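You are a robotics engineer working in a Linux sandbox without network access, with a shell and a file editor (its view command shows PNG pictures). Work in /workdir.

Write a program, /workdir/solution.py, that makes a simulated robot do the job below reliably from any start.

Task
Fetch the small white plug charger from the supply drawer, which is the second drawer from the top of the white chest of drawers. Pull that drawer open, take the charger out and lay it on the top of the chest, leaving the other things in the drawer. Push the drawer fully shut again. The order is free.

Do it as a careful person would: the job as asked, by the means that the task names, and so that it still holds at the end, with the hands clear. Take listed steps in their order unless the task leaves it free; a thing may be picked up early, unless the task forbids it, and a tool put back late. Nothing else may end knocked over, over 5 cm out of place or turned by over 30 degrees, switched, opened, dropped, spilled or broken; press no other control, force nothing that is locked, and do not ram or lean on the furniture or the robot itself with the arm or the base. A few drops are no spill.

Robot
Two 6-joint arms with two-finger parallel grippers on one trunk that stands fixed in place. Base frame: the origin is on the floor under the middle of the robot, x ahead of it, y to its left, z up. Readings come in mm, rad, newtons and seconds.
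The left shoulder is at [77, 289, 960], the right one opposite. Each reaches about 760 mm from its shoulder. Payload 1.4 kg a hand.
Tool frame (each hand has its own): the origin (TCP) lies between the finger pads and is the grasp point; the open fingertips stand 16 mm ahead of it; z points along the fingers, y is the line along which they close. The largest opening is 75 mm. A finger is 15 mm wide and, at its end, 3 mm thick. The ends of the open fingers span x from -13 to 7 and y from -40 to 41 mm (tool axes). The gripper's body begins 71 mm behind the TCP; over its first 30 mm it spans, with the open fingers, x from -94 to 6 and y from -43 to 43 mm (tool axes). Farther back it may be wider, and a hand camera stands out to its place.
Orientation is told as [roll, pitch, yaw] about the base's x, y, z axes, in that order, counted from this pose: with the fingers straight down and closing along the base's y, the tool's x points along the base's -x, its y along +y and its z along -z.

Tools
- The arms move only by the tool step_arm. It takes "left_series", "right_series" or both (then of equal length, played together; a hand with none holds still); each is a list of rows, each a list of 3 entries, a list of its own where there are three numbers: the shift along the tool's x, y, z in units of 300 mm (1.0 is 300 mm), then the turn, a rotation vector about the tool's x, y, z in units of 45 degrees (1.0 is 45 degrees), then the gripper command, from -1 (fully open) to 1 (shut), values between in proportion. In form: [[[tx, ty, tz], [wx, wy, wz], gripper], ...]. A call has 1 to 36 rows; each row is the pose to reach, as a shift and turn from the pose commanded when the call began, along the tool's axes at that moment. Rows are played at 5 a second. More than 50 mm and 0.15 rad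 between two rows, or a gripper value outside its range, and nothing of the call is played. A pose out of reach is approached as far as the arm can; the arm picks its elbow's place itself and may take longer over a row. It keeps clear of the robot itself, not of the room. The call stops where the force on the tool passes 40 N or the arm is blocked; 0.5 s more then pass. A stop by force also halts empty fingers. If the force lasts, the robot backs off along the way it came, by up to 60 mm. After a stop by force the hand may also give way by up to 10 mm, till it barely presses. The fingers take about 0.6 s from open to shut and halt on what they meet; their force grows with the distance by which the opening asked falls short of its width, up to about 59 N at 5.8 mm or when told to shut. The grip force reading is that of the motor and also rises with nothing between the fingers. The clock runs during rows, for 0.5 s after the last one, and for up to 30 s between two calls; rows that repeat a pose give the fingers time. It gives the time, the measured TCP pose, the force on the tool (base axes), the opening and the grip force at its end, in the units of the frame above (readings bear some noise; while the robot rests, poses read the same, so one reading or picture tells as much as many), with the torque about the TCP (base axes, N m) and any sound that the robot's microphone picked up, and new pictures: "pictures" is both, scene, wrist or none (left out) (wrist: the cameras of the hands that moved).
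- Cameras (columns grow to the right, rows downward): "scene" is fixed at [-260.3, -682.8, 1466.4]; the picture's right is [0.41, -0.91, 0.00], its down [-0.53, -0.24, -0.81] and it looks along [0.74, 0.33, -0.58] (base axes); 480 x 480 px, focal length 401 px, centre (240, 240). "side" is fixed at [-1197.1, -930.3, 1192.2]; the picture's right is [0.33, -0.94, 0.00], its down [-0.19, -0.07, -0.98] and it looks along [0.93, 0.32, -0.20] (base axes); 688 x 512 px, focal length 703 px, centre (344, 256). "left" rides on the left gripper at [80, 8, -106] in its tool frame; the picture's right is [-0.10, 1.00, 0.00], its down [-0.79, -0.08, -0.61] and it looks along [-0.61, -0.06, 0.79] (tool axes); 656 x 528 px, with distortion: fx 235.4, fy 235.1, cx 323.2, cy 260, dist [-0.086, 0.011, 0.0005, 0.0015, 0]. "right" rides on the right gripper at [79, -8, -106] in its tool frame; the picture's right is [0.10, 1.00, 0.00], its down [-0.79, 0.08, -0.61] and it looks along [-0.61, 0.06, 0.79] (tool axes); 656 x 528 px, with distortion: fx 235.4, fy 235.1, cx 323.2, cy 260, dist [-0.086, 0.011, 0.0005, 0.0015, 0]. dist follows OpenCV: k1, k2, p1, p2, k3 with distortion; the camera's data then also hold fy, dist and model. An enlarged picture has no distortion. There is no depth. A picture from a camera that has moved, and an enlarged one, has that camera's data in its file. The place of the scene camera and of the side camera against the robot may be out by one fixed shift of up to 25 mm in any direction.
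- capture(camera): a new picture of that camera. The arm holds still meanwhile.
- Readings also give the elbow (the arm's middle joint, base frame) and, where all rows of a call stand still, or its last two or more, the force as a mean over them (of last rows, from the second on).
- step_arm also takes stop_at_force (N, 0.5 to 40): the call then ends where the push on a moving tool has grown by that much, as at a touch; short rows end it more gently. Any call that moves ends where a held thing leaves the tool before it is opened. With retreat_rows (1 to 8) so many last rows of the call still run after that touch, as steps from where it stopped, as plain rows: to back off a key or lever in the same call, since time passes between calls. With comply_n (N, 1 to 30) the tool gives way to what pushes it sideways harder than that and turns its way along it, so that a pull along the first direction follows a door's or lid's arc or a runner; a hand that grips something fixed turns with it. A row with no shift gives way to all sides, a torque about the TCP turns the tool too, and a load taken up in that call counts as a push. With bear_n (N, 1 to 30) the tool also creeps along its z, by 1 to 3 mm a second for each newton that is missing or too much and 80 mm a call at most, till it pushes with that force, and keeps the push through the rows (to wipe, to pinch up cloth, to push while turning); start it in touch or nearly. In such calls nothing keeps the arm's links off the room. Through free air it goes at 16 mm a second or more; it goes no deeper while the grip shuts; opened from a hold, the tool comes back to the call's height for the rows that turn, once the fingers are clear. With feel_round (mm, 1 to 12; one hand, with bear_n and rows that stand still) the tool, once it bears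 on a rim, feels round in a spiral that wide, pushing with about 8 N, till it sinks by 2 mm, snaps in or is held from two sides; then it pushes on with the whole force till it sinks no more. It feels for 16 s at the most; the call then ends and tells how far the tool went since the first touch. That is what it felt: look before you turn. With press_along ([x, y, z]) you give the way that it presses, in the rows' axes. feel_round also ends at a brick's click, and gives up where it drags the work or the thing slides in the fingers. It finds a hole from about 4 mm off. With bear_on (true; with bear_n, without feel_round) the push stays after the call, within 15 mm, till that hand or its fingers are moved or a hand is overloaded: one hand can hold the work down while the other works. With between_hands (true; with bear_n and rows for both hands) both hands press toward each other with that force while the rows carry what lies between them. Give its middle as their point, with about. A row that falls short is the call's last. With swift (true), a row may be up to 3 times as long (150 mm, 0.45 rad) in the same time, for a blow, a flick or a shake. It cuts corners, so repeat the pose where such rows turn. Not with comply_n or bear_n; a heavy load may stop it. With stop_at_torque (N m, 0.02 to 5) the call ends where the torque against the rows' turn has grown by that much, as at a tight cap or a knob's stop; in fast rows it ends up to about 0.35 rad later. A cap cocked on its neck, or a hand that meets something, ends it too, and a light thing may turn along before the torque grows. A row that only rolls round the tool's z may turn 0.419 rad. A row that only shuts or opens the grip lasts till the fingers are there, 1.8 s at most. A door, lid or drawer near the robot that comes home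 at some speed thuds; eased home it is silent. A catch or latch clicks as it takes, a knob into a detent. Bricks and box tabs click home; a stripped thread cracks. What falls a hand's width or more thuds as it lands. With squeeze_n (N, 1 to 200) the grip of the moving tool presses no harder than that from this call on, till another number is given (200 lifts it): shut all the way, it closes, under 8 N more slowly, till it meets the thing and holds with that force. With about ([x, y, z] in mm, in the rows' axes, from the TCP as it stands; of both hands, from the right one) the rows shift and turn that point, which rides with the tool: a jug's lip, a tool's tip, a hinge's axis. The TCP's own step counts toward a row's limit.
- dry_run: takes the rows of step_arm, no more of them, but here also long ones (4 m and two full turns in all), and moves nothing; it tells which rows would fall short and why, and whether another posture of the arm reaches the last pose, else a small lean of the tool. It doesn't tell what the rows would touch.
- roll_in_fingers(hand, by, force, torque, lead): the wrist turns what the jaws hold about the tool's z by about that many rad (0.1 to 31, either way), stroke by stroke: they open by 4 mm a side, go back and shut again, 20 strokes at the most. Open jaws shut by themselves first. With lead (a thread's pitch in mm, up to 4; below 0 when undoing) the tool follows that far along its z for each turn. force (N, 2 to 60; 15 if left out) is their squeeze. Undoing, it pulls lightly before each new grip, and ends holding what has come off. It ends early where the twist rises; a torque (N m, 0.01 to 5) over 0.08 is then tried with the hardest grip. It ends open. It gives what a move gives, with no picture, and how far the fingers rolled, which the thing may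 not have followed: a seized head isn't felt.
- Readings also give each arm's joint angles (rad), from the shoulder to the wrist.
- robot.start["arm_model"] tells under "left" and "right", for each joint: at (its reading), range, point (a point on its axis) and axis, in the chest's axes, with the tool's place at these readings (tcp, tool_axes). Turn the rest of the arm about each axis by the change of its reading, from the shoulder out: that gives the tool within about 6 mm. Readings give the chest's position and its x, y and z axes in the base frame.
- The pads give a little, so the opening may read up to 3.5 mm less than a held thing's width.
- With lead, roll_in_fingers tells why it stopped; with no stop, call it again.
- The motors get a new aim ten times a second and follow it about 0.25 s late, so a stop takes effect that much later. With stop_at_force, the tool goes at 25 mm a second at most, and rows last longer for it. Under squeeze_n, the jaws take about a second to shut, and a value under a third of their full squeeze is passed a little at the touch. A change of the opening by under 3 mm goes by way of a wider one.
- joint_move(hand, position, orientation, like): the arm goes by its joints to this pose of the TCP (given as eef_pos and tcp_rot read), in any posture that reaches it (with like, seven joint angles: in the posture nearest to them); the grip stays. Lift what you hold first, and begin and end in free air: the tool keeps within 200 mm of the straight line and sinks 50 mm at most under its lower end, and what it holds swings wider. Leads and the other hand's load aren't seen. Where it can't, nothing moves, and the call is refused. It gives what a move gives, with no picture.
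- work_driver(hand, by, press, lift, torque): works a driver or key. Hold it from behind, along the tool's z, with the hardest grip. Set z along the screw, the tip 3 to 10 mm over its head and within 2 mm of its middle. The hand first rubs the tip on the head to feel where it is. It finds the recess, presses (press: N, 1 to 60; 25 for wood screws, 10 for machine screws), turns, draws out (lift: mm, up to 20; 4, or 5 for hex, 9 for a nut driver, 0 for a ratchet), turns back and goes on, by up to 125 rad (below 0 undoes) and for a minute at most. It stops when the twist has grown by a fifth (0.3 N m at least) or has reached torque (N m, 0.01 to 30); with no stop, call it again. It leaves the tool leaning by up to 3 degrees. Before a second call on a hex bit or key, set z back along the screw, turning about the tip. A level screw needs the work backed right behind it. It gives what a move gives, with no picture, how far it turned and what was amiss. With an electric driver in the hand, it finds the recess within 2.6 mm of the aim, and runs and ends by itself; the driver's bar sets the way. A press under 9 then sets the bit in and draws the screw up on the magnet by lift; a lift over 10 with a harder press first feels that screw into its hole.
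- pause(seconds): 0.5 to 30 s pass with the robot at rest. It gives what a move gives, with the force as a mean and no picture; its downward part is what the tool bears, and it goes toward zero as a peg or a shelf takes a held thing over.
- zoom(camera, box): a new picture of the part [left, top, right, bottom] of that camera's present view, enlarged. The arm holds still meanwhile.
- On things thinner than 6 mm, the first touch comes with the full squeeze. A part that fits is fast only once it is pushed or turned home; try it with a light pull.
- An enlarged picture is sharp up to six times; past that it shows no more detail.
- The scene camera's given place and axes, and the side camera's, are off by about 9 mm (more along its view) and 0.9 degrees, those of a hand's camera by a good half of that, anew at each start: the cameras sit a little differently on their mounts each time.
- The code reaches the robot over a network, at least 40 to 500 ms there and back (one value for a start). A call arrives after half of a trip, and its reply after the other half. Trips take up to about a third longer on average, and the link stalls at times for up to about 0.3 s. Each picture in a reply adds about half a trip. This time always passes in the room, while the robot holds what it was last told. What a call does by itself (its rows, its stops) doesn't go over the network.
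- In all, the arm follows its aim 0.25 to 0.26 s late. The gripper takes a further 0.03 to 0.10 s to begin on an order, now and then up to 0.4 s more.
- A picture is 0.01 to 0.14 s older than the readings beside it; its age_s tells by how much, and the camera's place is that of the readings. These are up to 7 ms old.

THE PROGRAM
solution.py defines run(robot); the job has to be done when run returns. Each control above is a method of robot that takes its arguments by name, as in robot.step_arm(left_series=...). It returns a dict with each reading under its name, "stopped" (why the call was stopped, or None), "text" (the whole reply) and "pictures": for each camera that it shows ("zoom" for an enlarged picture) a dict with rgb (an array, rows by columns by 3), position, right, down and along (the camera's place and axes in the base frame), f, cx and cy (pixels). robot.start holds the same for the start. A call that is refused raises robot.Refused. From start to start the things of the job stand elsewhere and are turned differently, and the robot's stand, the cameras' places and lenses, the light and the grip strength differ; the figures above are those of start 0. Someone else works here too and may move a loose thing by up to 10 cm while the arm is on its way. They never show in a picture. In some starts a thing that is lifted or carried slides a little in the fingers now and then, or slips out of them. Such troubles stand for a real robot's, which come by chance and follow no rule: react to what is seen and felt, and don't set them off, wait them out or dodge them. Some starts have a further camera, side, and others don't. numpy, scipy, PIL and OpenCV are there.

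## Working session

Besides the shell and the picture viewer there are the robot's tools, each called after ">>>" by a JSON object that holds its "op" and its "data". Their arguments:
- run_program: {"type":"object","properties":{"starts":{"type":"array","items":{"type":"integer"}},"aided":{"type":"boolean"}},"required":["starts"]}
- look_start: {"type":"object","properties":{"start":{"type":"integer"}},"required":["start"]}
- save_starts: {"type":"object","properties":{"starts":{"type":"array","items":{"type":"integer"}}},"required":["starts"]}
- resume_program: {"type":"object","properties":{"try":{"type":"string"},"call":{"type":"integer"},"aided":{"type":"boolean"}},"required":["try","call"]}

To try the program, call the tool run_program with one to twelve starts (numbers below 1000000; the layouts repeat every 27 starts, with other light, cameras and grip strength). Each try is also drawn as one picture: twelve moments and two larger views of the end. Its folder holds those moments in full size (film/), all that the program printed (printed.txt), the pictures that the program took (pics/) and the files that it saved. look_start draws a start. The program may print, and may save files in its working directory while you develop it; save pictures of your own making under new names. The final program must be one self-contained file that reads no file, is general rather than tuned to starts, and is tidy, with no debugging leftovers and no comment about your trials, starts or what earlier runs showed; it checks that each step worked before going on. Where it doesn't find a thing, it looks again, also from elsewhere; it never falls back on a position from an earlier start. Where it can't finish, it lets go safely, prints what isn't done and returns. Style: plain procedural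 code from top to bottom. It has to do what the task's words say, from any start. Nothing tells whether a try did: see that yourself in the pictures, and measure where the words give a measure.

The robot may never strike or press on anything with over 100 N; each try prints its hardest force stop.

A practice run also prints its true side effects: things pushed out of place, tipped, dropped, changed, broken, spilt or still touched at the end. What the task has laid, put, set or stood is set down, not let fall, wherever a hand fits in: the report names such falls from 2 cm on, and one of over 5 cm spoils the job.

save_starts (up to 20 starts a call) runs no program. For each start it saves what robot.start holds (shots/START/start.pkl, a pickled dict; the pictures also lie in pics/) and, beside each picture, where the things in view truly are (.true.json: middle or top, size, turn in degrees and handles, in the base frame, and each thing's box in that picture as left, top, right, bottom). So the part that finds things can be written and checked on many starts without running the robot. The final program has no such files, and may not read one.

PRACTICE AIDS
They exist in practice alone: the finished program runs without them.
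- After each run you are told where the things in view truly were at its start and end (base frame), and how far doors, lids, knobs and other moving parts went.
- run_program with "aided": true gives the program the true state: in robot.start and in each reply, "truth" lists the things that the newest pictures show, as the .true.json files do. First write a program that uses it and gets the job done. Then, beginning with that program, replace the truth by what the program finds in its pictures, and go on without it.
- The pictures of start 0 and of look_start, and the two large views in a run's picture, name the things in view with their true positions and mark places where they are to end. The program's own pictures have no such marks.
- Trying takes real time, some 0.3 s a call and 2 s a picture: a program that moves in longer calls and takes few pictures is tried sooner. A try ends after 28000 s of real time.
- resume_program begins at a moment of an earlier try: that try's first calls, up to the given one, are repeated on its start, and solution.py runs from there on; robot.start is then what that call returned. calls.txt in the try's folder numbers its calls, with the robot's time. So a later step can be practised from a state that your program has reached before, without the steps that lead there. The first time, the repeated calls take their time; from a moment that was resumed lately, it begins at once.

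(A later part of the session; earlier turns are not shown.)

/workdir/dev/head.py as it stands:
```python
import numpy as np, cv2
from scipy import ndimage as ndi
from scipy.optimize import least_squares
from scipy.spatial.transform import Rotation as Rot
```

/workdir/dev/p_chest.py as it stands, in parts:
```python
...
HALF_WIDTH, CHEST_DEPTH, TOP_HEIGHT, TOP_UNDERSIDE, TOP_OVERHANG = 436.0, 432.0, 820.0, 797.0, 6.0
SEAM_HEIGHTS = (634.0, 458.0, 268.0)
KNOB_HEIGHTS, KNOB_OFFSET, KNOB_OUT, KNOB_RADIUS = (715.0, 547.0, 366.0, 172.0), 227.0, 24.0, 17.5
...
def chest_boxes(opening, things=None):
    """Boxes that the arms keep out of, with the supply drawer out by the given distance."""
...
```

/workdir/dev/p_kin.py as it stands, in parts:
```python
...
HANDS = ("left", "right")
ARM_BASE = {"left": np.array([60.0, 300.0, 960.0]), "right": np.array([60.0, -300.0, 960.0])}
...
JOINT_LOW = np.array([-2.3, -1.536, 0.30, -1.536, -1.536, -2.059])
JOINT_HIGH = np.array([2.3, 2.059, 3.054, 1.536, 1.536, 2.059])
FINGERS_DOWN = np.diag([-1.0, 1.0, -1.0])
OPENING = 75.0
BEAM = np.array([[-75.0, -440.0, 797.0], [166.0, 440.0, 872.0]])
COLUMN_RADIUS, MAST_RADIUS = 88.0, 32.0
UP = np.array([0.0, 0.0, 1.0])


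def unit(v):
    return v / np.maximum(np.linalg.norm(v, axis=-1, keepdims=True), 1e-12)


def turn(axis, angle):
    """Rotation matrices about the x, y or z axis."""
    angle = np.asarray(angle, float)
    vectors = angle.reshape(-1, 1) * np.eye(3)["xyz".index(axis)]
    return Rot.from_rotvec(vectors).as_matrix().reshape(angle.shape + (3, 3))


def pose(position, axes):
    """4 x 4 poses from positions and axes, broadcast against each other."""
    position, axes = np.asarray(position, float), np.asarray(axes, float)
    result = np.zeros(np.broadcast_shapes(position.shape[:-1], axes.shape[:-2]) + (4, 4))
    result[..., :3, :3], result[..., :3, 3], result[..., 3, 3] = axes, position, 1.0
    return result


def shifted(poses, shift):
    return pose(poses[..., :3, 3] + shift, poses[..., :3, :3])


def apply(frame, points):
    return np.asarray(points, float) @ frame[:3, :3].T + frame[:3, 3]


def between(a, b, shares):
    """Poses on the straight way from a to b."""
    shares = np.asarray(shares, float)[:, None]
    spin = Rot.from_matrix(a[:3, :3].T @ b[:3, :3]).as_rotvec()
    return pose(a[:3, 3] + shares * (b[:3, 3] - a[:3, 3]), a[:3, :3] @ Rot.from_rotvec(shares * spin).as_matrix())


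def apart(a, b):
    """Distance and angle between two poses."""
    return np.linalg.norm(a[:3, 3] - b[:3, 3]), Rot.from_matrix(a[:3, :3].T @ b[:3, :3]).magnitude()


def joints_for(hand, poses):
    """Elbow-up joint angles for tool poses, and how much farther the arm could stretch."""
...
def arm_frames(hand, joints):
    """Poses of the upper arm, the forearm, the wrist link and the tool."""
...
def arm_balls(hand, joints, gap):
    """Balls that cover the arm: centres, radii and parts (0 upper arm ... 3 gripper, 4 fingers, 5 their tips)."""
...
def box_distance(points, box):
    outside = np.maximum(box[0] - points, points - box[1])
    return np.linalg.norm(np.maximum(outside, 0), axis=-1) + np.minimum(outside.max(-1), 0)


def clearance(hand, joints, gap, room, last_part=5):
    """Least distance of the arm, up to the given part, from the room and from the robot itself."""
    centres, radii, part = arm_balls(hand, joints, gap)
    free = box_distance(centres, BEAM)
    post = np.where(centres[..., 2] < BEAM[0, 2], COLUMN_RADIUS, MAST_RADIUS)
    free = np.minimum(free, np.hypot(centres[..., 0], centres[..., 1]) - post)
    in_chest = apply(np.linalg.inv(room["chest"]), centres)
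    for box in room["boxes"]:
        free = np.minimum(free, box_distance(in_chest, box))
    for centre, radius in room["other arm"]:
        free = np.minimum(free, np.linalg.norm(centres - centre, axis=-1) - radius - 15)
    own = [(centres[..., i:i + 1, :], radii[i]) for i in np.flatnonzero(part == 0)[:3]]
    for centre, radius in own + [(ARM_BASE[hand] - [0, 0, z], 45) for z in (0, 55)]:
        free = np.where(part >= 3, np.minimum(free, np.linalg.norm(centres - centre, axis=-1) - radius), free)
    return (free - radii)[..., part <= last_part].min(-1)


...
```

```bash
cd /workdir/dev; cat > p_vis.py <<'E'
# ---------------------------------------------------------------- pictures

FINGER_TIPS = np.array([[6.0, -39.0, 15.0], [6.0, 39.0, 15.0]])


def to_pixels(picture, points):
    """Pixels of points given in the camera's own frame."""
    depth = np.maximum(points[..., 2], 1e-3)
    x, y = np.clip(points[..., 0] / depth, -3, 3), np.clip(points[..., 1] / depth, -3, 3)
    if "dist" in picture:
        k1, k2, p1, p2, k3 = picture["dist"]
        r2 = x * x + y * y
        gain = 1 + r2 * (k1 + r2 * (k2 + r2 * k3))
        x, y = x * gain + 2 * p1 * x * y + p2 * (r2 + 2 * x * x), y * gain + p1 * (r2 + 2 * y * y) + 2 * p2 * x * y
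    return np.stack([x * picture["f"] + picture["cx"], y * picture.get("fy", picture["f"]) + picture["cy"]], -1)


def to_rays(picture, pixels):
    """Unit rays through pixels, in the camera's own frame."""
    pixels = np.asarray(pixels, float).reshape(-1, 2)
    focal = np.array([picture["f"], picture.get("fy", picture["f"])])
    rays = np.c_[(pixels - [picture["cx"], picture["cy"]]) / focal, np.ones(len(pixels))]
    for _ in range(12):
        rays[:, :2] += (pixels - to_pixels(picture, rays)) / focal
    return unit(rays)


def project(picture, camera, points):
    return to_pixels(picture, apply(np.linalg.inv(camera), points))


def camera_pose(picture):
    axes = Rot.from_matrix(np.array([picture["right"], picture["down"], picture["along"]]).T).as_matrix()
    return pose(picture["position"], axes)


def sample(image, pixels, outside=0.0):
    return ndi.map_coordinates(image, [pixels[..., 1], pixels[..., 0]], order=1, cval=outside)


def brightness(picture):
    return np.log(picture["rgb"].astype(np.float32).mean(2) + 8)


def pale_area(light, keep_off):
    """1 where the picture is pale and at least keep_off pixels from the dark robot, else 0."""
    dark = ndi.binary_opening(light < np.percentile(light, 70) - 0.62, iterations=3)
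    return (ndi.distance_transform_edt(~dark) > keep_off).astype(np.float32)


def camera_mount(picture, tool):
    """The hand camera's pose in the tool frame, shifted to agree with where the open fingertips show."""
    mount = np.linalg.inv(tool) @ camera_pose(picture)
    light = ndi.gaussian_filter(brightness(picture), 0.7)
    tips = []
    for u, v in project(picture, mount, FINGER_TIPS).round().astype(int):
        patch = cv2.resize(light[v - 32:v + 48, u - 30:u + 30], None, fx=4, fy=4, interpolation=cv2.INTER_CUBIC)
        dark, pale = np.exp(np.percentile(patch[-80:], 15)), np.exp(np.percentile(patch[:160], 40))
        labels = ndi.label(ndi.binary_opening(np.exp(patch) < 0.6 * dark + 0.4 * pale, iterations=3))[0]
        if pale < 1.5 * dark or not labels[-1].any():
            return None
        rows, columns = np.nonzero(labels == np.bincount(labels[-1][labels[-1] > 0]).argmax())
        end = rows < rows.min() + 8
        tips.append([u - 30 + (columns[end].mean() - 1.5) / 4, v - 32 + (rows.min() - 2) / 4])
    fit = least_squares(lambda shift: (project(picture, shifted(mount, shift), FINGER_TIPS) - tips).ravel(), np.zeros(3))
    if np.abs(fit.fun).max() > 2.5 or np.linalg.norm(fit.x) > 25:
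        return None
    return shifted(mount, fit.x)


def dark_lines(picture):
    """Thin dark straight lines on a pale ground, each as the rays through its points."""
    light = brightness(picture)
    xx, yy, xy = (ndi.gaussian_filter(light, 1.2, order=order) for order in ((0, 2), (2, 0), (1, 1)))
    strength = (xx + yy) / 2 + np.hypot((xx - yy) / 2, xy)
    v, u = np.nonzero(strength > 0.008)
    angle = np.arctan2(2 * xy, xx - yy)[v, u] / 2
    points, across = np.c_[u, v].astype(float), np.c_[np.cos(angle), np.sin(angle)]
    before, peak, after = (sample(strength, points + k * across) for k in (-1, 0, 1))
    smooth = ndi.gaussian_filter(light, 0.8)
    ground = np.minimum(sample(smooth, points - 4.5 * across), sample(smooth, points + 4.5 * across))
    keep = (peak >= before) & (peak > after) & (ground > smooth[v, u] + 0.03) & (ground > np.percentile(light, 70) - 0.7)
    points += across * (0.5 * (before - after) / np.minimum(before - 2 * peak + after, -1e-9))[:, None]
    marked = np.zeros(light.shape, bool)
    marked[v[keep], u[keep]] = True
    labels = ndi.label(ndi.binary_dilation(marked, np.ones((3, 3))), np.ones((3, 3)))[0][v[keep], u[keep]]
    rays, lines, random = to_rays(picture, points[keep]), [], np.random.default_rng(0)
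    for label in np.flatnonzero(np.bincount(labels) >= 25):
        chain = rays[labels == label]
        pairs = random.choice(len(chain), (40, 2))
        pairs = pairs[pairs[:, 0] != pairs[:, 1]]
        straight = np.abs(chain @ unit(np.cross(chain[pairs[:, 0]], chain[pairs[:, 1]])).T) < 1.0 / picture["f"]
        chain = chain[straight[:, straight.sum(0).argmax()]]
        if len(chain) >= 25:
            lines.append(chain)
    return sorted(lines, key=len, reverse=True)


def seam_guesses(picture, camera, lines):
    """Poses of the camera against the drawer fronts that put dark lines on the seams; x is left open."""
    heights = np.array(SEAM_HEIGHTS + (TOP_UNDERSIDE,))
    lines = [line @ camera[:3, :3].T for line in lines]
    planes = [np.linalg.svd(line, full_matrices=False)[2][2] for line in lines]
    middles, guesses, tried = unit(np.array([line.mean(0) for line in lines]).reshape(-1, 3)), [], []
    for i in range(min(len(lines), 7)):
        for j in range(i):
            along = np.cross(planes[i], planes[j])
            if np.linalg.norm(along) < 0.08 or abs(unit(along)[2]) > 0.17:
                continue
            along = unit(along) * -np.sign(np.cross(UP, along) @ middles[i])
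            if any(along @ other > 0.9998 for other in tried):
                continue
            tried.append(along)
            out = unit(np.cross(UP, along))
            axes = np.array([along, out, np.cross(along, out)])
            level = [k for k, line in enumerate(lines) if middles[k] @ out < 0
                     and np.std(line @ unit(np.cross(along, middles[k]))) < 1.5 / picture["f"]]
            if len(level) < 2:
                continue
            seen = np.arctan2(middles[level] @ axes[2], -middles[level] @ out)
            distance, tilt = np.meshgrid(np.geomspace(70, 1300, 260), np.radians(np.arange(-10, 10.1, 0.25)))
            score, expected = 0.0, np.arctan2(heights - camera[2, 3], distance[..., None]) - tilt[..., None]
            for seam, weight in enumerate((1.0, 1.0, 0.8, 0.5)):
                match = np.exp(-((expected[..., seam, None] - seen) / 0.014) ** 2)
                score = score + weight * np.sqrt(match @ np.array([len(lines[k]) for k in level]))
            score = score * np.exp(-(tilt / 0.3) ** 2)
            peaks = np.flatnonzero((score == ndi.maximum_filter(score, 25)) & (score > 10))
            guesses += [(score.flat[k], pose([0, distance.flat[k], camera[2, 3]],
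                                             turn("x", -tilt.flat[k]) @ axes @ camera[:3, :3])) for k in peaks]
    return [guess for _, guess in sorted(guesses, key=lambda item: -item[0])[:5]]


def seam_misses(view, rays, heights):
    """Angles by which rays pass the seams at the given heights."""
    planes = unit(np.c_[np.zeros(len(rays)), view[2, 3] - heights, np.full(len(rays), -view[1, 3])])
    return (rays @ view[:3, :3].T * planes).sum(1)


def seam_points(picture, view, lines, tolerance):
    """The rays of the lines that lie on seams, and their seams' heights."""
    found = [(line[::3], np.full(len(line[::3]), height)) for line in lines for height in SEAM_HEIGHTS + (TOP_UNDERSIDE,)
             if np.abs(seam_misses(view, line, np.full(len(line), height))).max() < tolerance / picture["f"]
             and (line @ view[1, :3]).max() < 0]
    return np.vstack([np.zeros((0, 3))] + [f[0] for f in found]), np.concatenate([[]] + [f[1] for f in found])


def settle_view(picture, camera, view, rays, heights, knobs):
    """The camera's pose in the chest frame that best fits seams, knobs and the arm's reading."""
    weights = np.where(heights == TOP_UNDERSIDE, 0.08, 0.5)

    def moved(x):
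        return pose(view[:3, 3] + x[:3], Rot.from_rotvec(x[3:] / 300).as_matrix() @ view[:3, :3])

    def misfit(x):
        trial = moved(x)
        return np.concatenate([seam_misses(trial, rays, heights) * picture["f"] * weights,
                               [(trial[2, 3] - camera[2, 3]) / 10, x[0] / 50], (trial[2, :3] - camera[2, :3]) / 0.06]
                              + [(project(picture, trial, point) - pixel) / 1.2 for point, pixel in knobs])

    return moved(least_squares(misfit, np.zeros(6), loss="soft_l1").x)


def slide_to_knobs(picture, view, rays, texture, pale):
    """The view slid along the fronts until the knobs' places show texture, and how clearly they do."""
    x = np.arange(-1500.0, 1500.0, 3.0)
    disc = np.array([(a, 0, b) for a in range(-12, 13, 6) for b in range(-12, 13, 6) if a * a + b * b < 200], float)
    evidence = 0.0
    for height in KNOB_HEIGHTS:
        places = np.c_[view[0, 3] + x, np.full(len(x), KNOB_OUT - 3), np.full(len(x), height)]
        pixels = project(picture, view, places[:, None] + disc)
        rough = sample(texture, pixels).mean(1)
        beside = np.maximum(np.roll(rough, 15), np.roll(rough, -15))
        evidence = evidence + (rough - 0.6 * beside - 0.15) * sample(pale, pixels).min(1)
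    step = int(round(KNOB_OFFSET / 3))
    score = np.roll(evidence, step) + np.roll(evidence, -step)
    directions = rays @ view[:3, :3].T
    on_front = -directions[:, 0] * view[1, 3] / directions[:, 1]
    score -= 8 * (np.abs(on_front - x[:, None]) > HALF_WIDTH + 25).mean(1)
    return shifted(view, [-view[0, 3] - x[score.argmax()], 0, 0]), score.max()


def find_rim(picture, view, centre, light, pale, search):
    """Pixel of a knob's middle, from its round rim, if the knob is seen well enough from the front."""
    sight = unit(centre - view[:3, 3])
    if sight[1] > -0.75:
        return None
    angles = np.linspace(0, 2 * np.pi, 48, endpoint=False)
    ring = np.c_[np.cos(angles), np.zeros(48), np.sin(angles)]
    pixel_size = np.linalg.norm(centre - view[:3, 3]) / picture["f"]
    steps = np.arange(-search, search + 0.1, 0.75)
    centres = centre + np.stack(np.meshgrid(steps, [0.0], steps), -1).reshape(-1, 3)
    inner, outer = (project(picture, view, centres[:, None] + ring * (KNOB_RADIUS + k * pixel_size)) for k in (-1, 1))
    score = np.minimum(np.abs(sample(light, inner) - sample(light, outer)), 0.12).mean(1)
    best = score.argmax()
    if sample(pale, outer[best]).min() < 1 or score[best] < 1.3 * np.median(score):
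        return None
    return project(picture, view, centres[best])


def view_of_fronts(picture, camera):
    """The camera's true pose in the chest frame, from the shut drawer fronts; None if they aren't recognised."""
    lines, light = dark_lines(picture), brightness(picture)
    texture, pale = np.minimum(ndi.gaussian_gradient_magnitude(light, 1.0) / 0.03, 1), pale_area(light, 3)
    best, best_score = None, 0.0
    for view in seam_guesses(picture, camera, lines):
        for tolerance in (7.0, 3.0):
            rays, heights = seam_points(picture, view, lines, tolerance)
            if len(set(heights)) >= 2:
                view = settle_view(picture, camera, view, rays, heights, [])
        if len(set(heights)) < 2 or abs(view[2, 3] - camera[2, 3]) > 45:
            continue
        view, knob_score = slide_to_knobs(picture, view, rays, texture, pale)
        score = knob_score * np.sqrt(len(rays))
        if knob_score > 0.5 and score > best_score:
            best, best_score = (view, rays, heights), score
    if best is None:
        return None
    view, rays, heights = best
    centres = [np.array([x, KNOB_OUT, z]) for x in (-KNOB_OFFSET, KNOB_OFFSET) for z in KNOB_HEIGHTS]
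    rims = [(c, find_rim(picture, view, c, ndi.gaussian_filter(light, 0.6), pale, 9)) for c in centres]
    DEBUG.update(rims=rims,rays=rays,heights=heights,score=best_score)
    return settle_view(picture, camera, view, rays, heights, [rim for rim in rims if rim[1] is not None])
DEBUG={}
E
cat head.py p_kin.py p_chest.py p_vis.py > lib.py
cat > tu.py <<'E'
from lib import *
import pickle,json,glob,time,sys
np.set_printoptions(precision=1,suppress=True,linewidth=190)
def load(f): return pickle.load(open(f,'rb'))
def tool_of(d,h): return pose(d[h+'_eef_pos'],Rot.from_euler('xyz',d[h+'_tcp_rot']).as_matrix()@FINGERS_DOWN)
def true_chest(s):
    for f in glob.glob(f'/workdir/shots/{s%27}/pics/*.true.json'):
        for t in json.load(open(f))['things']:
            if t['name'].startswith('second white'):
                R=turn('z',np.pi/4); m=np.mean(t['handles'],0); m[2]=0
                return pose(m-R@[0,KNOB_OUT,0],R)
def rv(R): return np.degrees(Rot.from_matrix(R).as_rotvec())
E
cat > t_start.py <<'E'
from tu import *
sh={h:[] for h in HANDS}
for s in range(40):
    d=load(f'../shots/{s}/start.pkl'); C=true_chest(s); out=[s]
    for h in HANDS:
        pic=d['pictures'][h]; T=tool_of(d,h); m=camera_mount(pic,T); nom=np.linalg.inv(T)@camera_pose(pic)
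        if m is None: out.append('nomount'); m=nom
        else: sh[h].append(m[:3,3]-nom[:3,3]); out.append(sh[h][-1])
        t=time.time(); v=view_of_fronts(pic,T@m)
        if v is None: out.append(None); continue
        Tt=C@v@np.linalg.inv(m)
        out+=[round(DEBUG['score']),Tt[:3,3]-T[:3,3],rv(Tt[:3,:3]@T[:3,:3].T)]
    print(*out)
for h in HANDS: print(np.mean(sh[h],0),np.std(sh[h],0))
E
time python3 t_start.py
```

```text
0 [-5.9  2.1  0.9] 77 [-19.4  33.2  18.3] [ 2.2  2.5 -0.1] [-5.6 -1.6  2.9] 49 [ 5.9 14.7  2.8] [-0.5 -2.7  0.3]
1 [-6.2  3.7 -2.9] 80 [-22.   14.9  12.9] [-1.2 -1.4  2.7] [-3.6 -0.   1.2] 38 [3.5 3.3 0.5] [-1.  -0.7  3.4]
2 [ 2.7  4.4 -5.5] 76 [-21.4  24.1  14. ] [1.9 0.8 0.4] [  6.6  -2.3 -13.3] 7 [134.3  64.6   0.3] [-0.3 -0.3 -4.8]
3 [-1.  -0.2 -4. ] 87 [-24.9  17.3  18.2] [-2.  -0.9  3.5] [ 6.   3.9 -4.4] 41 [-1.4 -1.1 -0.4] [-0.3  0.2 -1.3]
4 [ 1.3 -2.   0.6] 92 [-16.4  11.4  10.7] [-1.7 -2.6 -3.3] [-0.4  2.4 -3. ] 43 [ 3.  -0.4  1. ] [-2.7 -1.3 -1. ]
5 [  6.2   0.5 -12.4] 75 [-24.7  15.3  17.4] [-0.6 -4.1 -1.9] [-0.3  1.9  1.2] 9 [329.2 272.2   0.9] [ 0.7  0.2 -1.4]
6 [-9.9  1.2  9.5] 79 [-10.6  30.3  12.9] [ 3.5 -0.5 -1.2] [-1.  -2.3  7.6] 11 [-43.5  29.9   0.8] [0.8 0.5 1.9]
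7 [-4.9 -1.1  4.9] 88 [-27.5  29.5  21.1] [-0.   2.2  1.5] [ 2.9  3.6 -0.6] 27 [ 0.9 -0.3  0.3] [-0.6 -0.3  0. ]
8 [ 5.6  4.7 -8. ] 83 [-18.   21.8  12.6] [ 0.6 -1.7 -1.6] [ 0.3  5.1 -6.5] 34 [40.9 50.8  3.4] [-2.1  0.8 -6. ]
9 [-1.8 -9.1  2.5] 80 [-15.8  20.   13.8] [ 0.7 -1.  -0.1] [ 4.   2.  -5.6] 39 [ 3.2 -4.1 -1.4] [-1.1  0.9  0.6]
10 [ 2.9 -2.   2.2] 86 [-17.5  23.1  15.8] [ 1.2  0.5 -1.1] nomount 42 [ -0.3 -10.   -2. ] [0.1 1.7 3.3]
11 [-10.    1.3  10.5] 81 [-24.5  10.9  16. ] [-3.1 -3.7 -0.7] [ 3.6  5.4 -1.5] 29 [24.  31.   2.3] [-0.7 -1.8 -3.6]
12 [-1.7  0.5 -2.4] 89 [-21.2  19.9  16.5] [-0.2 -2.3 -5.3] [-4.4  3.1  0.8] 12 [ 28.  -52.2  -1. ] [-0.4  0.7  1. ]
13 [-0.6  4.9 -0.3] 59 [-11.9  21.8   9.7] [-0.3 -0.2 -2.1] [ 4.8  5.2 -7.4] 8 [ 17.6 -82.2   0.3] [3.8 2.3 0.6]
14 [-3.8 -1.4  0.6] 65 [-22.7  35.4  23.7] [0.7 0.4 1. ] [-4.   2.7  6.1] 11 [309.4 384.8   1.2] [-1.1 -1.3  0.4]
15 [ 4.8  7.4 -0.1] 75 [-17.6  33.7  14. ] [1.9 1.5 2.4] [ 2.8 -1.2 -9.1] 52 [ 5.5 10.3  2.1] [-0.5 -1.8 -1.9]
16 [-4.2  1.2  1.1] 91 [-9.6 22.9  9.6] [ 3.3 -2.4 -1.3] [ 5.8  2.1 -6. ] 14 [-11.8  28.5   5.1] [-3.3 -4.   1.6]
17 [-4.1 -1.1  0.9] 78 [-21.6  16.8  15.2] [-0.9 -1.4 -3.4] [-1.2  3.9  0.5] 29 [10.4 11.5 -0.1] [ 0.3  0.1 -0.2]
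18 [-7.5 -1.2 11. ] 93 [-21.1  19.2  14. ] [-1.6 -0.6 -0.3] [-4.   2.4  4.3] 50 [2.7 4.1 0. ] [-0.6 -0.2  0.7]
19 [ 4.4 -5.2 -5.6] 88 [-31.2  12.4  20.2] [-3.8 -1.   1.5] [-8.4  1.8  6.2] 12 [-135.2  -82.6   23. ] [  6.8 -12.9   4.8]
20 [1.3 0.2 2.8] 87 [-24.7  11.8  18.3] [-2.1 -3.4  2.2] [-2.5  1.4 -1.1] 8 [-94.7  -7.8   2.4] [-1.6 -2.  -3.9]
21 [ 4.1 -4.5 -1.5] 90 [-20.4  13.5  13.6] [-1.6 -4.  -2.8] [ 9.3  1.2 -7.3] 31 [ 0.3 -2.  -0.2] [-0.4  0.   0.4]
22 [  6.8   1.  -13.2] 81 [-18.3  20.3  15.2] [-0.4  0.   0.1] [ 1.4 -1.9 -9.6] None
23 [-2.3  0.9 -3.5] 74 [-28.8  24.4  25.7] [-0.6  0.4  1.7] [-2.6  3.1 -2.9] None
24 [-4.4 -1.4  9. ] 87 [-27.8   9.   16.6] [-3.2 -5.1 -3. ] [-10.9   2.2   5.6] 11 [343.3 299.2  -2.9] [ 3.5  3.2 -1.3]
25 [-3.7 -2.2  5.7] 88 [-28.   30.9  23. ] [-0.   0.5 -0.4] [-2.  -1.9 -6.8] 47 [ 1.8  4.  -0.5] [1.6 1.  1.7]
26 [-2.7 -4.4  0.2] 81 [-18.3  22.3  17.5] [-0.2 -1.2  2.3] [-0.2 -1.2 -7.7] 12 [-144.7  -89.    24.5] [  7.2 -11.6   4.2]
27 [11.1 -1.  -2.7] 74 [-22.4  32.9  17.5] [3.4 2.8 0.1] [-10.   -2.3  -0.1] 7 [335.3 381.6   3.6] [-8.1 -1.6 -1. ]
28 [-2.1 -1.1  2. ] 85 [-19.6  15.5  13.3] [-0.6 -1.2  2.4] [3.4 0.4 0.6] 50 [0.7 0.1 0.1] [-0.9 -0.4  3.5]
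29 [-1.8  2.2  9. ] 92 [-13.   24.6  10.4] [1.7 1.6 0.5] [-0.6  8.6 -4.8] 32 [13.4 18.7  2. ] [-0.7 -1.8 -4.6]
30 [-1.5 -1.8 -2.6] 86 [-25.8  17.6  18.2] [-2.1 -0.7  2.9] [ 1.9 -1.2 -3.3] 19 [-5.4 -6.2  0.1] [-0.  -0.1 -1.2]
31 [-1.6  5.4 -2.6] 93 [-18.2  10.   11.1] [-1.3 -2.8 -3.5] [-2.1  4.8  3. ] 37 [-0.6 -3.3  1.1] [-2.7 -1.6 -0.7]
32 [-9.7  0.5  8.5] 85 [-16.4  15.4  15.5] [-0.5 -3.3 -1.6] [-0.7  1.5  0.6] 11 [300.4 398.3   3.4] [-2.3 -3.2 -1.7]
33 [-1.9  3.3 -3.1] 81 [-17.7  29.8  16.9] [ 3.8 -0.9 -0.9] nomount 29 [ -5.3 -16.4  -1.6] [1.7 1.9 3.2]
34 [ 6.6 -1.  -8.4] 94 [-23.9  31.2  20.5] [-0.8  2.3  1.5] [-2.4  1.6  2.9] 42 [-0.7 -2.   0.4] [-1.3 -0.7  0.2]
35 [1.8 0.3 7.3] 92 [-22.4  21.   13.8] [ 0.6 -1.  -1.9] [-3.6 -5.  -2. ] None
36 [0.5 2.4 4.6] 83 [-22.4  21.7  13.9] [ 0.6 -2.2 -0.2] nomount 29 [ -1.1 -12.6  -1.5] [-0.7  1.1  0.1]
37 [ 0.2  1.8 -3. ] 93 [-14.1  22.2  12.7] [ 1.3  0.2 -1.5] nomount 44 [ -7.3 -17.4  -2.3] [0.2 2.1 2.8]
38 [-1.3  5.3 -0.3] 77 [-30.6  10.1  17. ] [-3.6 -3.6 -0.6] [-0.9 -1.  -2.1] 36 [12.4 22.3  1.7] [ 0.4 -1.3 -3.7]
39 [-0.7 -2.2 -7.7] 85 [-19.4  19.2  16. ] [-0.3 -2.4 -5.8] [-3.  -2.5 -0.2] 41 [ 0.6 -2.8 -0.3] [-1.7 -0.3  1.4]
[-0.9  0.3  0.1] [4.7 3.2 5.9]
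[-0.6  1.3 -1.7] [4.4 2.9 4.9]
real	0m15.802s
user	0m15.337s
sys	0m0.477s
```

```bash
cd /workdir/dev; python3 - <<'E'
s=open('p_kin.py').read()
a=s.index('def clearance(')
s=s[:a]+'''def clearance(hand, joints, gap, room, slack=NO_SLACK):
    """Least distance of the arm from the room and from the robot itself; slack is added to it part by part."""
    centres, radii, part = arm_balls(hand, joints, gap)
    free = box_distance(centres, BEAM)
    post = np.where(centres[..., 2] < BEAM[0, 2], COLUMN_RADIUS, MAST_RADIUS)
    free = np.minimum(free, np.hypot(centres[..., 0], centres[..., 1]) - post)
    in_chest = apply(np.linalg.inv(room["chest"]), centres)
    for box in room["boxes"]:
        free = np.minimum(free, box_distance(in_chest, box) + np.array(slack)[part])
    if len(room["other arm"]):
        others = room["other arm"]
        squares = (centres ** 2).sum(-1)[..., None] - 2 * centres @ others[:, :3].T + (others[:, :3] ** 2).sum(-1)
        free = np.minimum(free, (np.sqrt(np.maximum(squares, 0)) - others[:, 3]).min(-1) - 15)
    own = [(centres[..., i:i + 1, :], radii[i]) for i in np.flatnonzero(part == 0)[:3]]
    for centre, radius in own + [(ARM_BASE[hand] - [0, 0, z], 45) for z in (0, 55)]:
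        free = np.where(part >= 3, np.minimum(free, np.linalg.norm(centres - centre, axis=-1) - radius), free)
    return (free - radii).min(-1)


def joint_margin(joints):
    return np.minimum(joints - JOINT_LOW, JOINT_HIGH - joints).min(-1)


def ease(hand, poses, gap, room, slack=NO_SLACK):
    """How much room tool poses leave, in mm: the least of clearance, spare reach and spare joint travel."""
    joints, spare = joints_for(hand, poses.reshape(-1, 4, 4))
    result = np.minimum(spare, joint_margin(joints) * 160)
    possible = np.flatnonzero(result > 0)
    for chunk in np.array_split(possible, len(possible) // 2000 + 1) if len(possible) else []:
        result[chunk] = np.minimum(result[chunk], clearance(hand, joints[chunk], gap, room, slack))
    return result.reshape(poses.shape[:-2])


def find_path(hand, start, goal, gap, room):
    """Joint angles along a short clear way from start to goal, with a detour if need be; None if there is none."""
    shares = np.linspace(0, 1, 15)[:, None]
    random = np.random.default_rng(1)
    spread = random.uniform(0.05, 0.7, (1500, 1)) * [0.7, 1, 1, 1, 0.6, 0.6]
    vias = (start + goal) / 2 + np.vstack([np.zeros(6), random.normal(size=(1500, 6)) * spread])
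    vias = vias[joint_margin(vias) > 0.08] if joint_margin((start + goal) / 2) > 0.08 else np.vstack(
        [vias[:1], vias[joint_margin(vias) > 0.08]])
    vias = vias[clearance(hand, vias, gap, room) > 5]
    paths = np.concatenate([start + shares * (vias[:, None] - start),
                            vias[:, None] + shares[1:] * (goal - vias[:, None])], 1)
    steps = np.linalg.norm(np.diff(arm_frames(hand, paths)[3][..., :3, 3], axis=1), axis=-1)
    order = np.argsort(steps.sum(1) + 100 * np.abs(np.diff(paths, axis=1)).max(-1).sum(1))
    at_start, at_goal = clearance(hand, np.array([start, goal]), gap, room)
    best, best_lack = None, -20.0
    for chunk in np.array_split(order, len(order) // 40 + 1) if len(order) else []:
        gone = np.c_[np.zeros(len(chunk)), steps[chunk].cumsum(1)]
        wanted = np.minimum(35, np.minimum(at_start + 0.25 * gone, at_goal + 0.25 * (gone[:, -1:] - gone)) - 1)
        free = clearance(hand, paths[chunk], gap, room)
        lack = np.where(free < np.minimum(wanted, 8), -99, free - wanted).min(1)
        if lack.max() >= 0:
            return paths[chunk[np.argmax(lack >= 0)]]
        if lack.max() > best_lack + 2:
            best, best_lack = paths[chunk[lack.argmax()]], lack.max()
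    return best
'''
s=s.replace('UP = np.array([0.0, 0.0, 1.0])','UP = np.array([0.0, 0.0, 1.0])\nNO_SLACK = (0, 0, 0, 0, 0, 0)')
open('p_kin.py','w').write(s)
E
cat > p_move.py <<'E'
# ---------------------------------------------------------------- moving


def tool_pose(job, hand):
    reading = job["reading"]
    return pose(reading[hand + "_eef_pos"], Rot.from_euler("xyz", reading[hand + "_tcp_rot"]).as_matrix() @ FINGERS_DOWN)


def other(hand):
    return HANDS[1 - HANDS.index(hand)]


def room_for(job, hand, opening=None):
    joints = joints_for(other(hand), tool_pose(job, other(hand)))[0]
    centres, radii, _ = arm_balls(other(hand), joints, OPENING)
    return {"chest": job["chest"], "other arm": np.c_[centres, radii],
            "boxes": chest_boxes(job["opening"] if opening is None else opening)}


def play(job, hand, poses, **options):
    """One call of step_arm through the given poses, with the opening that is set for the hand."""
    steps = np.linalg.inv(tool_pose(job, hand)) @ np.asarray(poses)
    turns = Rot.from_matrix(steps[:, :3, :3]).as_rotvec() / (np.pi / 4)
    grip = 1 - 2 * job["gap"][hand] / OPENING
    rows = [[list(map(float, shift / 300)), list(map(float, spin)), grip] for shift, spin in zip(steps[:, :3, 3], turns)]
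    job["reading"] = job["robot"].step_arm(**{hand + "_series": rows}, **options)
    LOG(job,hand,poses)
    return job["reading"]["stopped"]


def follow(job, hand, waypoints, step=35.0, **options):
    """Move through the waypoints, starting and ending gently. Returns why it was stopped, if it was."""
    waypoints = [tool_pose(job, hand)] + list(waypoints)
    legs = [apart(a, b) for a, b in zip(waypoints, waypoints[1:])]
    marks = np.r_[0, np.cumsum([max(length / step, angle / 0.11, 1e-6) for length, angle in legs])]
    count = int(np.ceil(marks[-1])) + (2 if marks[-1] > 1 else 0)
    pace = np.minimum(np.minimum(np.arange(1, count + 1), np.arange(count, 0, -1)) / 3, 1)
    places = np.interp(pace.cumsum() / pace.sum() * marks[-1], marks, np.arange(len(marks)))
    index = np.minimum(places.astype(int), len(legs) - 1)
    poses = np.array([between(waypoints[i], waypoints[i + 1], [place - i])[0] for i, place in zip(index, places)])
    for part in np.array_split(poses, (len(poses) - 1) // 26 + 1):
        if apart(tool_pose(job, hand), part[0])[0] > 48 or apart(tool_pose(job, hand), part[0])[1] > 0.145:
            part = np.concatenate([between(tool_pose(job, hand), part[0], [0.34, 0.67]), part])
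        stopped = play(job, hand, part, **options)
        if stopped or "out of reach" in job["reading"]["text"]:
            return stopped or "out of reach"
    return None


def travel(job, hand, target):
    """Bring the tool to the target along a clear way. True if it got there."""
    for _ in range(3):
        start, goal = joints_for(hand, np.array([tool_pose(job, hand), target]))[0]
        path = find_path(hand, start, goal, job["gap"][hand], room_for(job, hand))
        if path is None:
            return False
        follow(job, hand, arm_frames(hand, path[1:])[3])
        distance, angle = apart(tool_pose(job, hand), target)
        if distance < 20 and angle < 0.07:
            return True
    return False


def park(job, hand):
    """Fold the arm up over its base, turned away from the other arm as far as there is room."""
    outward = 1 if hand == "left" else -1
    joints = np.array([[outward * heading, -0.4, 1.95, 1.3, 0, 0] for heading in np.arange(0.6, -0.9, -0.15)])
    free = np.minimum(clearance(hand, joints, OPENING, room_for(job, hand)), 45)
    target = arm_frames(hand, joints[free.argmax()])[3]
    return apart(tool_pose(job, hand), target)[0] < 40 or travel(job, hand, target)


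def take_picture(job, hand):
    return job["robot"].capture(camera=hand)["pictures"][hand]
E
cat > dbg.py <<'E'
import pickle
np.set_printoptions(precision=1,suppress=True,linewidth=190)
def LOG(job,hand,poses):
    r=job['reading']; d=np.linalg.inv(poses[-1])@tool_pose(job,hand)
    extra=[l for l in r['text'].split('\n') if not l.startswith(('left','right','chest','time_s'))]
    print(f"  {hand[0]} t{r['time_s']} n{len(poses)}",np.array(r[hand+'_eef_pos']),'err',tool_pose(job,hand)[:3,3]-poses[-1][:3,3],round(np.degrees(apart(d,np.eye(4))[1]),1),'F',r[hand+'_wrist_force'],'gap',r[hand+'_finger_gap'],r['stopped'] or '',extra or '')
def keep(name,r): pickle.dump(r,open(name+'.pkl','wb'))
def true_chest(r):
    for t in r['truth']:
        if t['name'].startswith('second white'):
            R=turn('z',np.pi/4); m=np.mean(t['handles'],0); m[2]=0
            return pose(m-R@[0,KNOB_OUT+t['now'],0],R)
E
cat > e4.py <<'E'
def run(robot):
    job={'robot':robot,'reading':robot.start,'gap':{h:75. for h in HANDS},'opening':0.,'chest':true_chest(robot.start)}
    C=job['chest']; rng=np.random.default_rng(3); data=[]
    for hand in HANDS:
        print('park',park(job,other(hand)))
        N=6000
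        A=turn('z',rng.uniform(-1.0,1.0,N)-np.pi/4)@turn('y',-rng.uniform(-0.1,1.1,N))@turn('x',rng.normal(0,0.15,N))@FINGERS_DOWN
        P=apply(C,np.c_[rng.uniform(-100,300,N),rng.uniform(60,330,N),rng.uniform(480,800,N)])
        T=pose(P,A); T=T[ease(hand,T,75,room_for(job,hand))>28]
        pick=[0]
        q=joints_for(hand,T)[0]
        for i in range(11): pick.append(np.linalg.norm(q[:,None]-q[pick],axis=-1).min(1).argmax())
        for t in T[pick]:
            ok=travel(job,hand,t)
            if not ok: print('no path'); continue
            r=dict(job['reading']); r['pictures']={hand:take_picture(job,hand)}; r['hand']=hand; data.append(r)
    keep('data',{'C':C,'data':data,'start':robot.start})
E
cat > mk.sh <<'E'
#!/bin/bash
cd /workdir/dev
cat head.py p_kin.py p_chest.py p_vis.py p_move.py dbg.py > lib.py
cat lib.py "$@" > ../solution.py
E
chmod +x mk.sh; ./mk.sh e4.py
```

```text
(no output)
```

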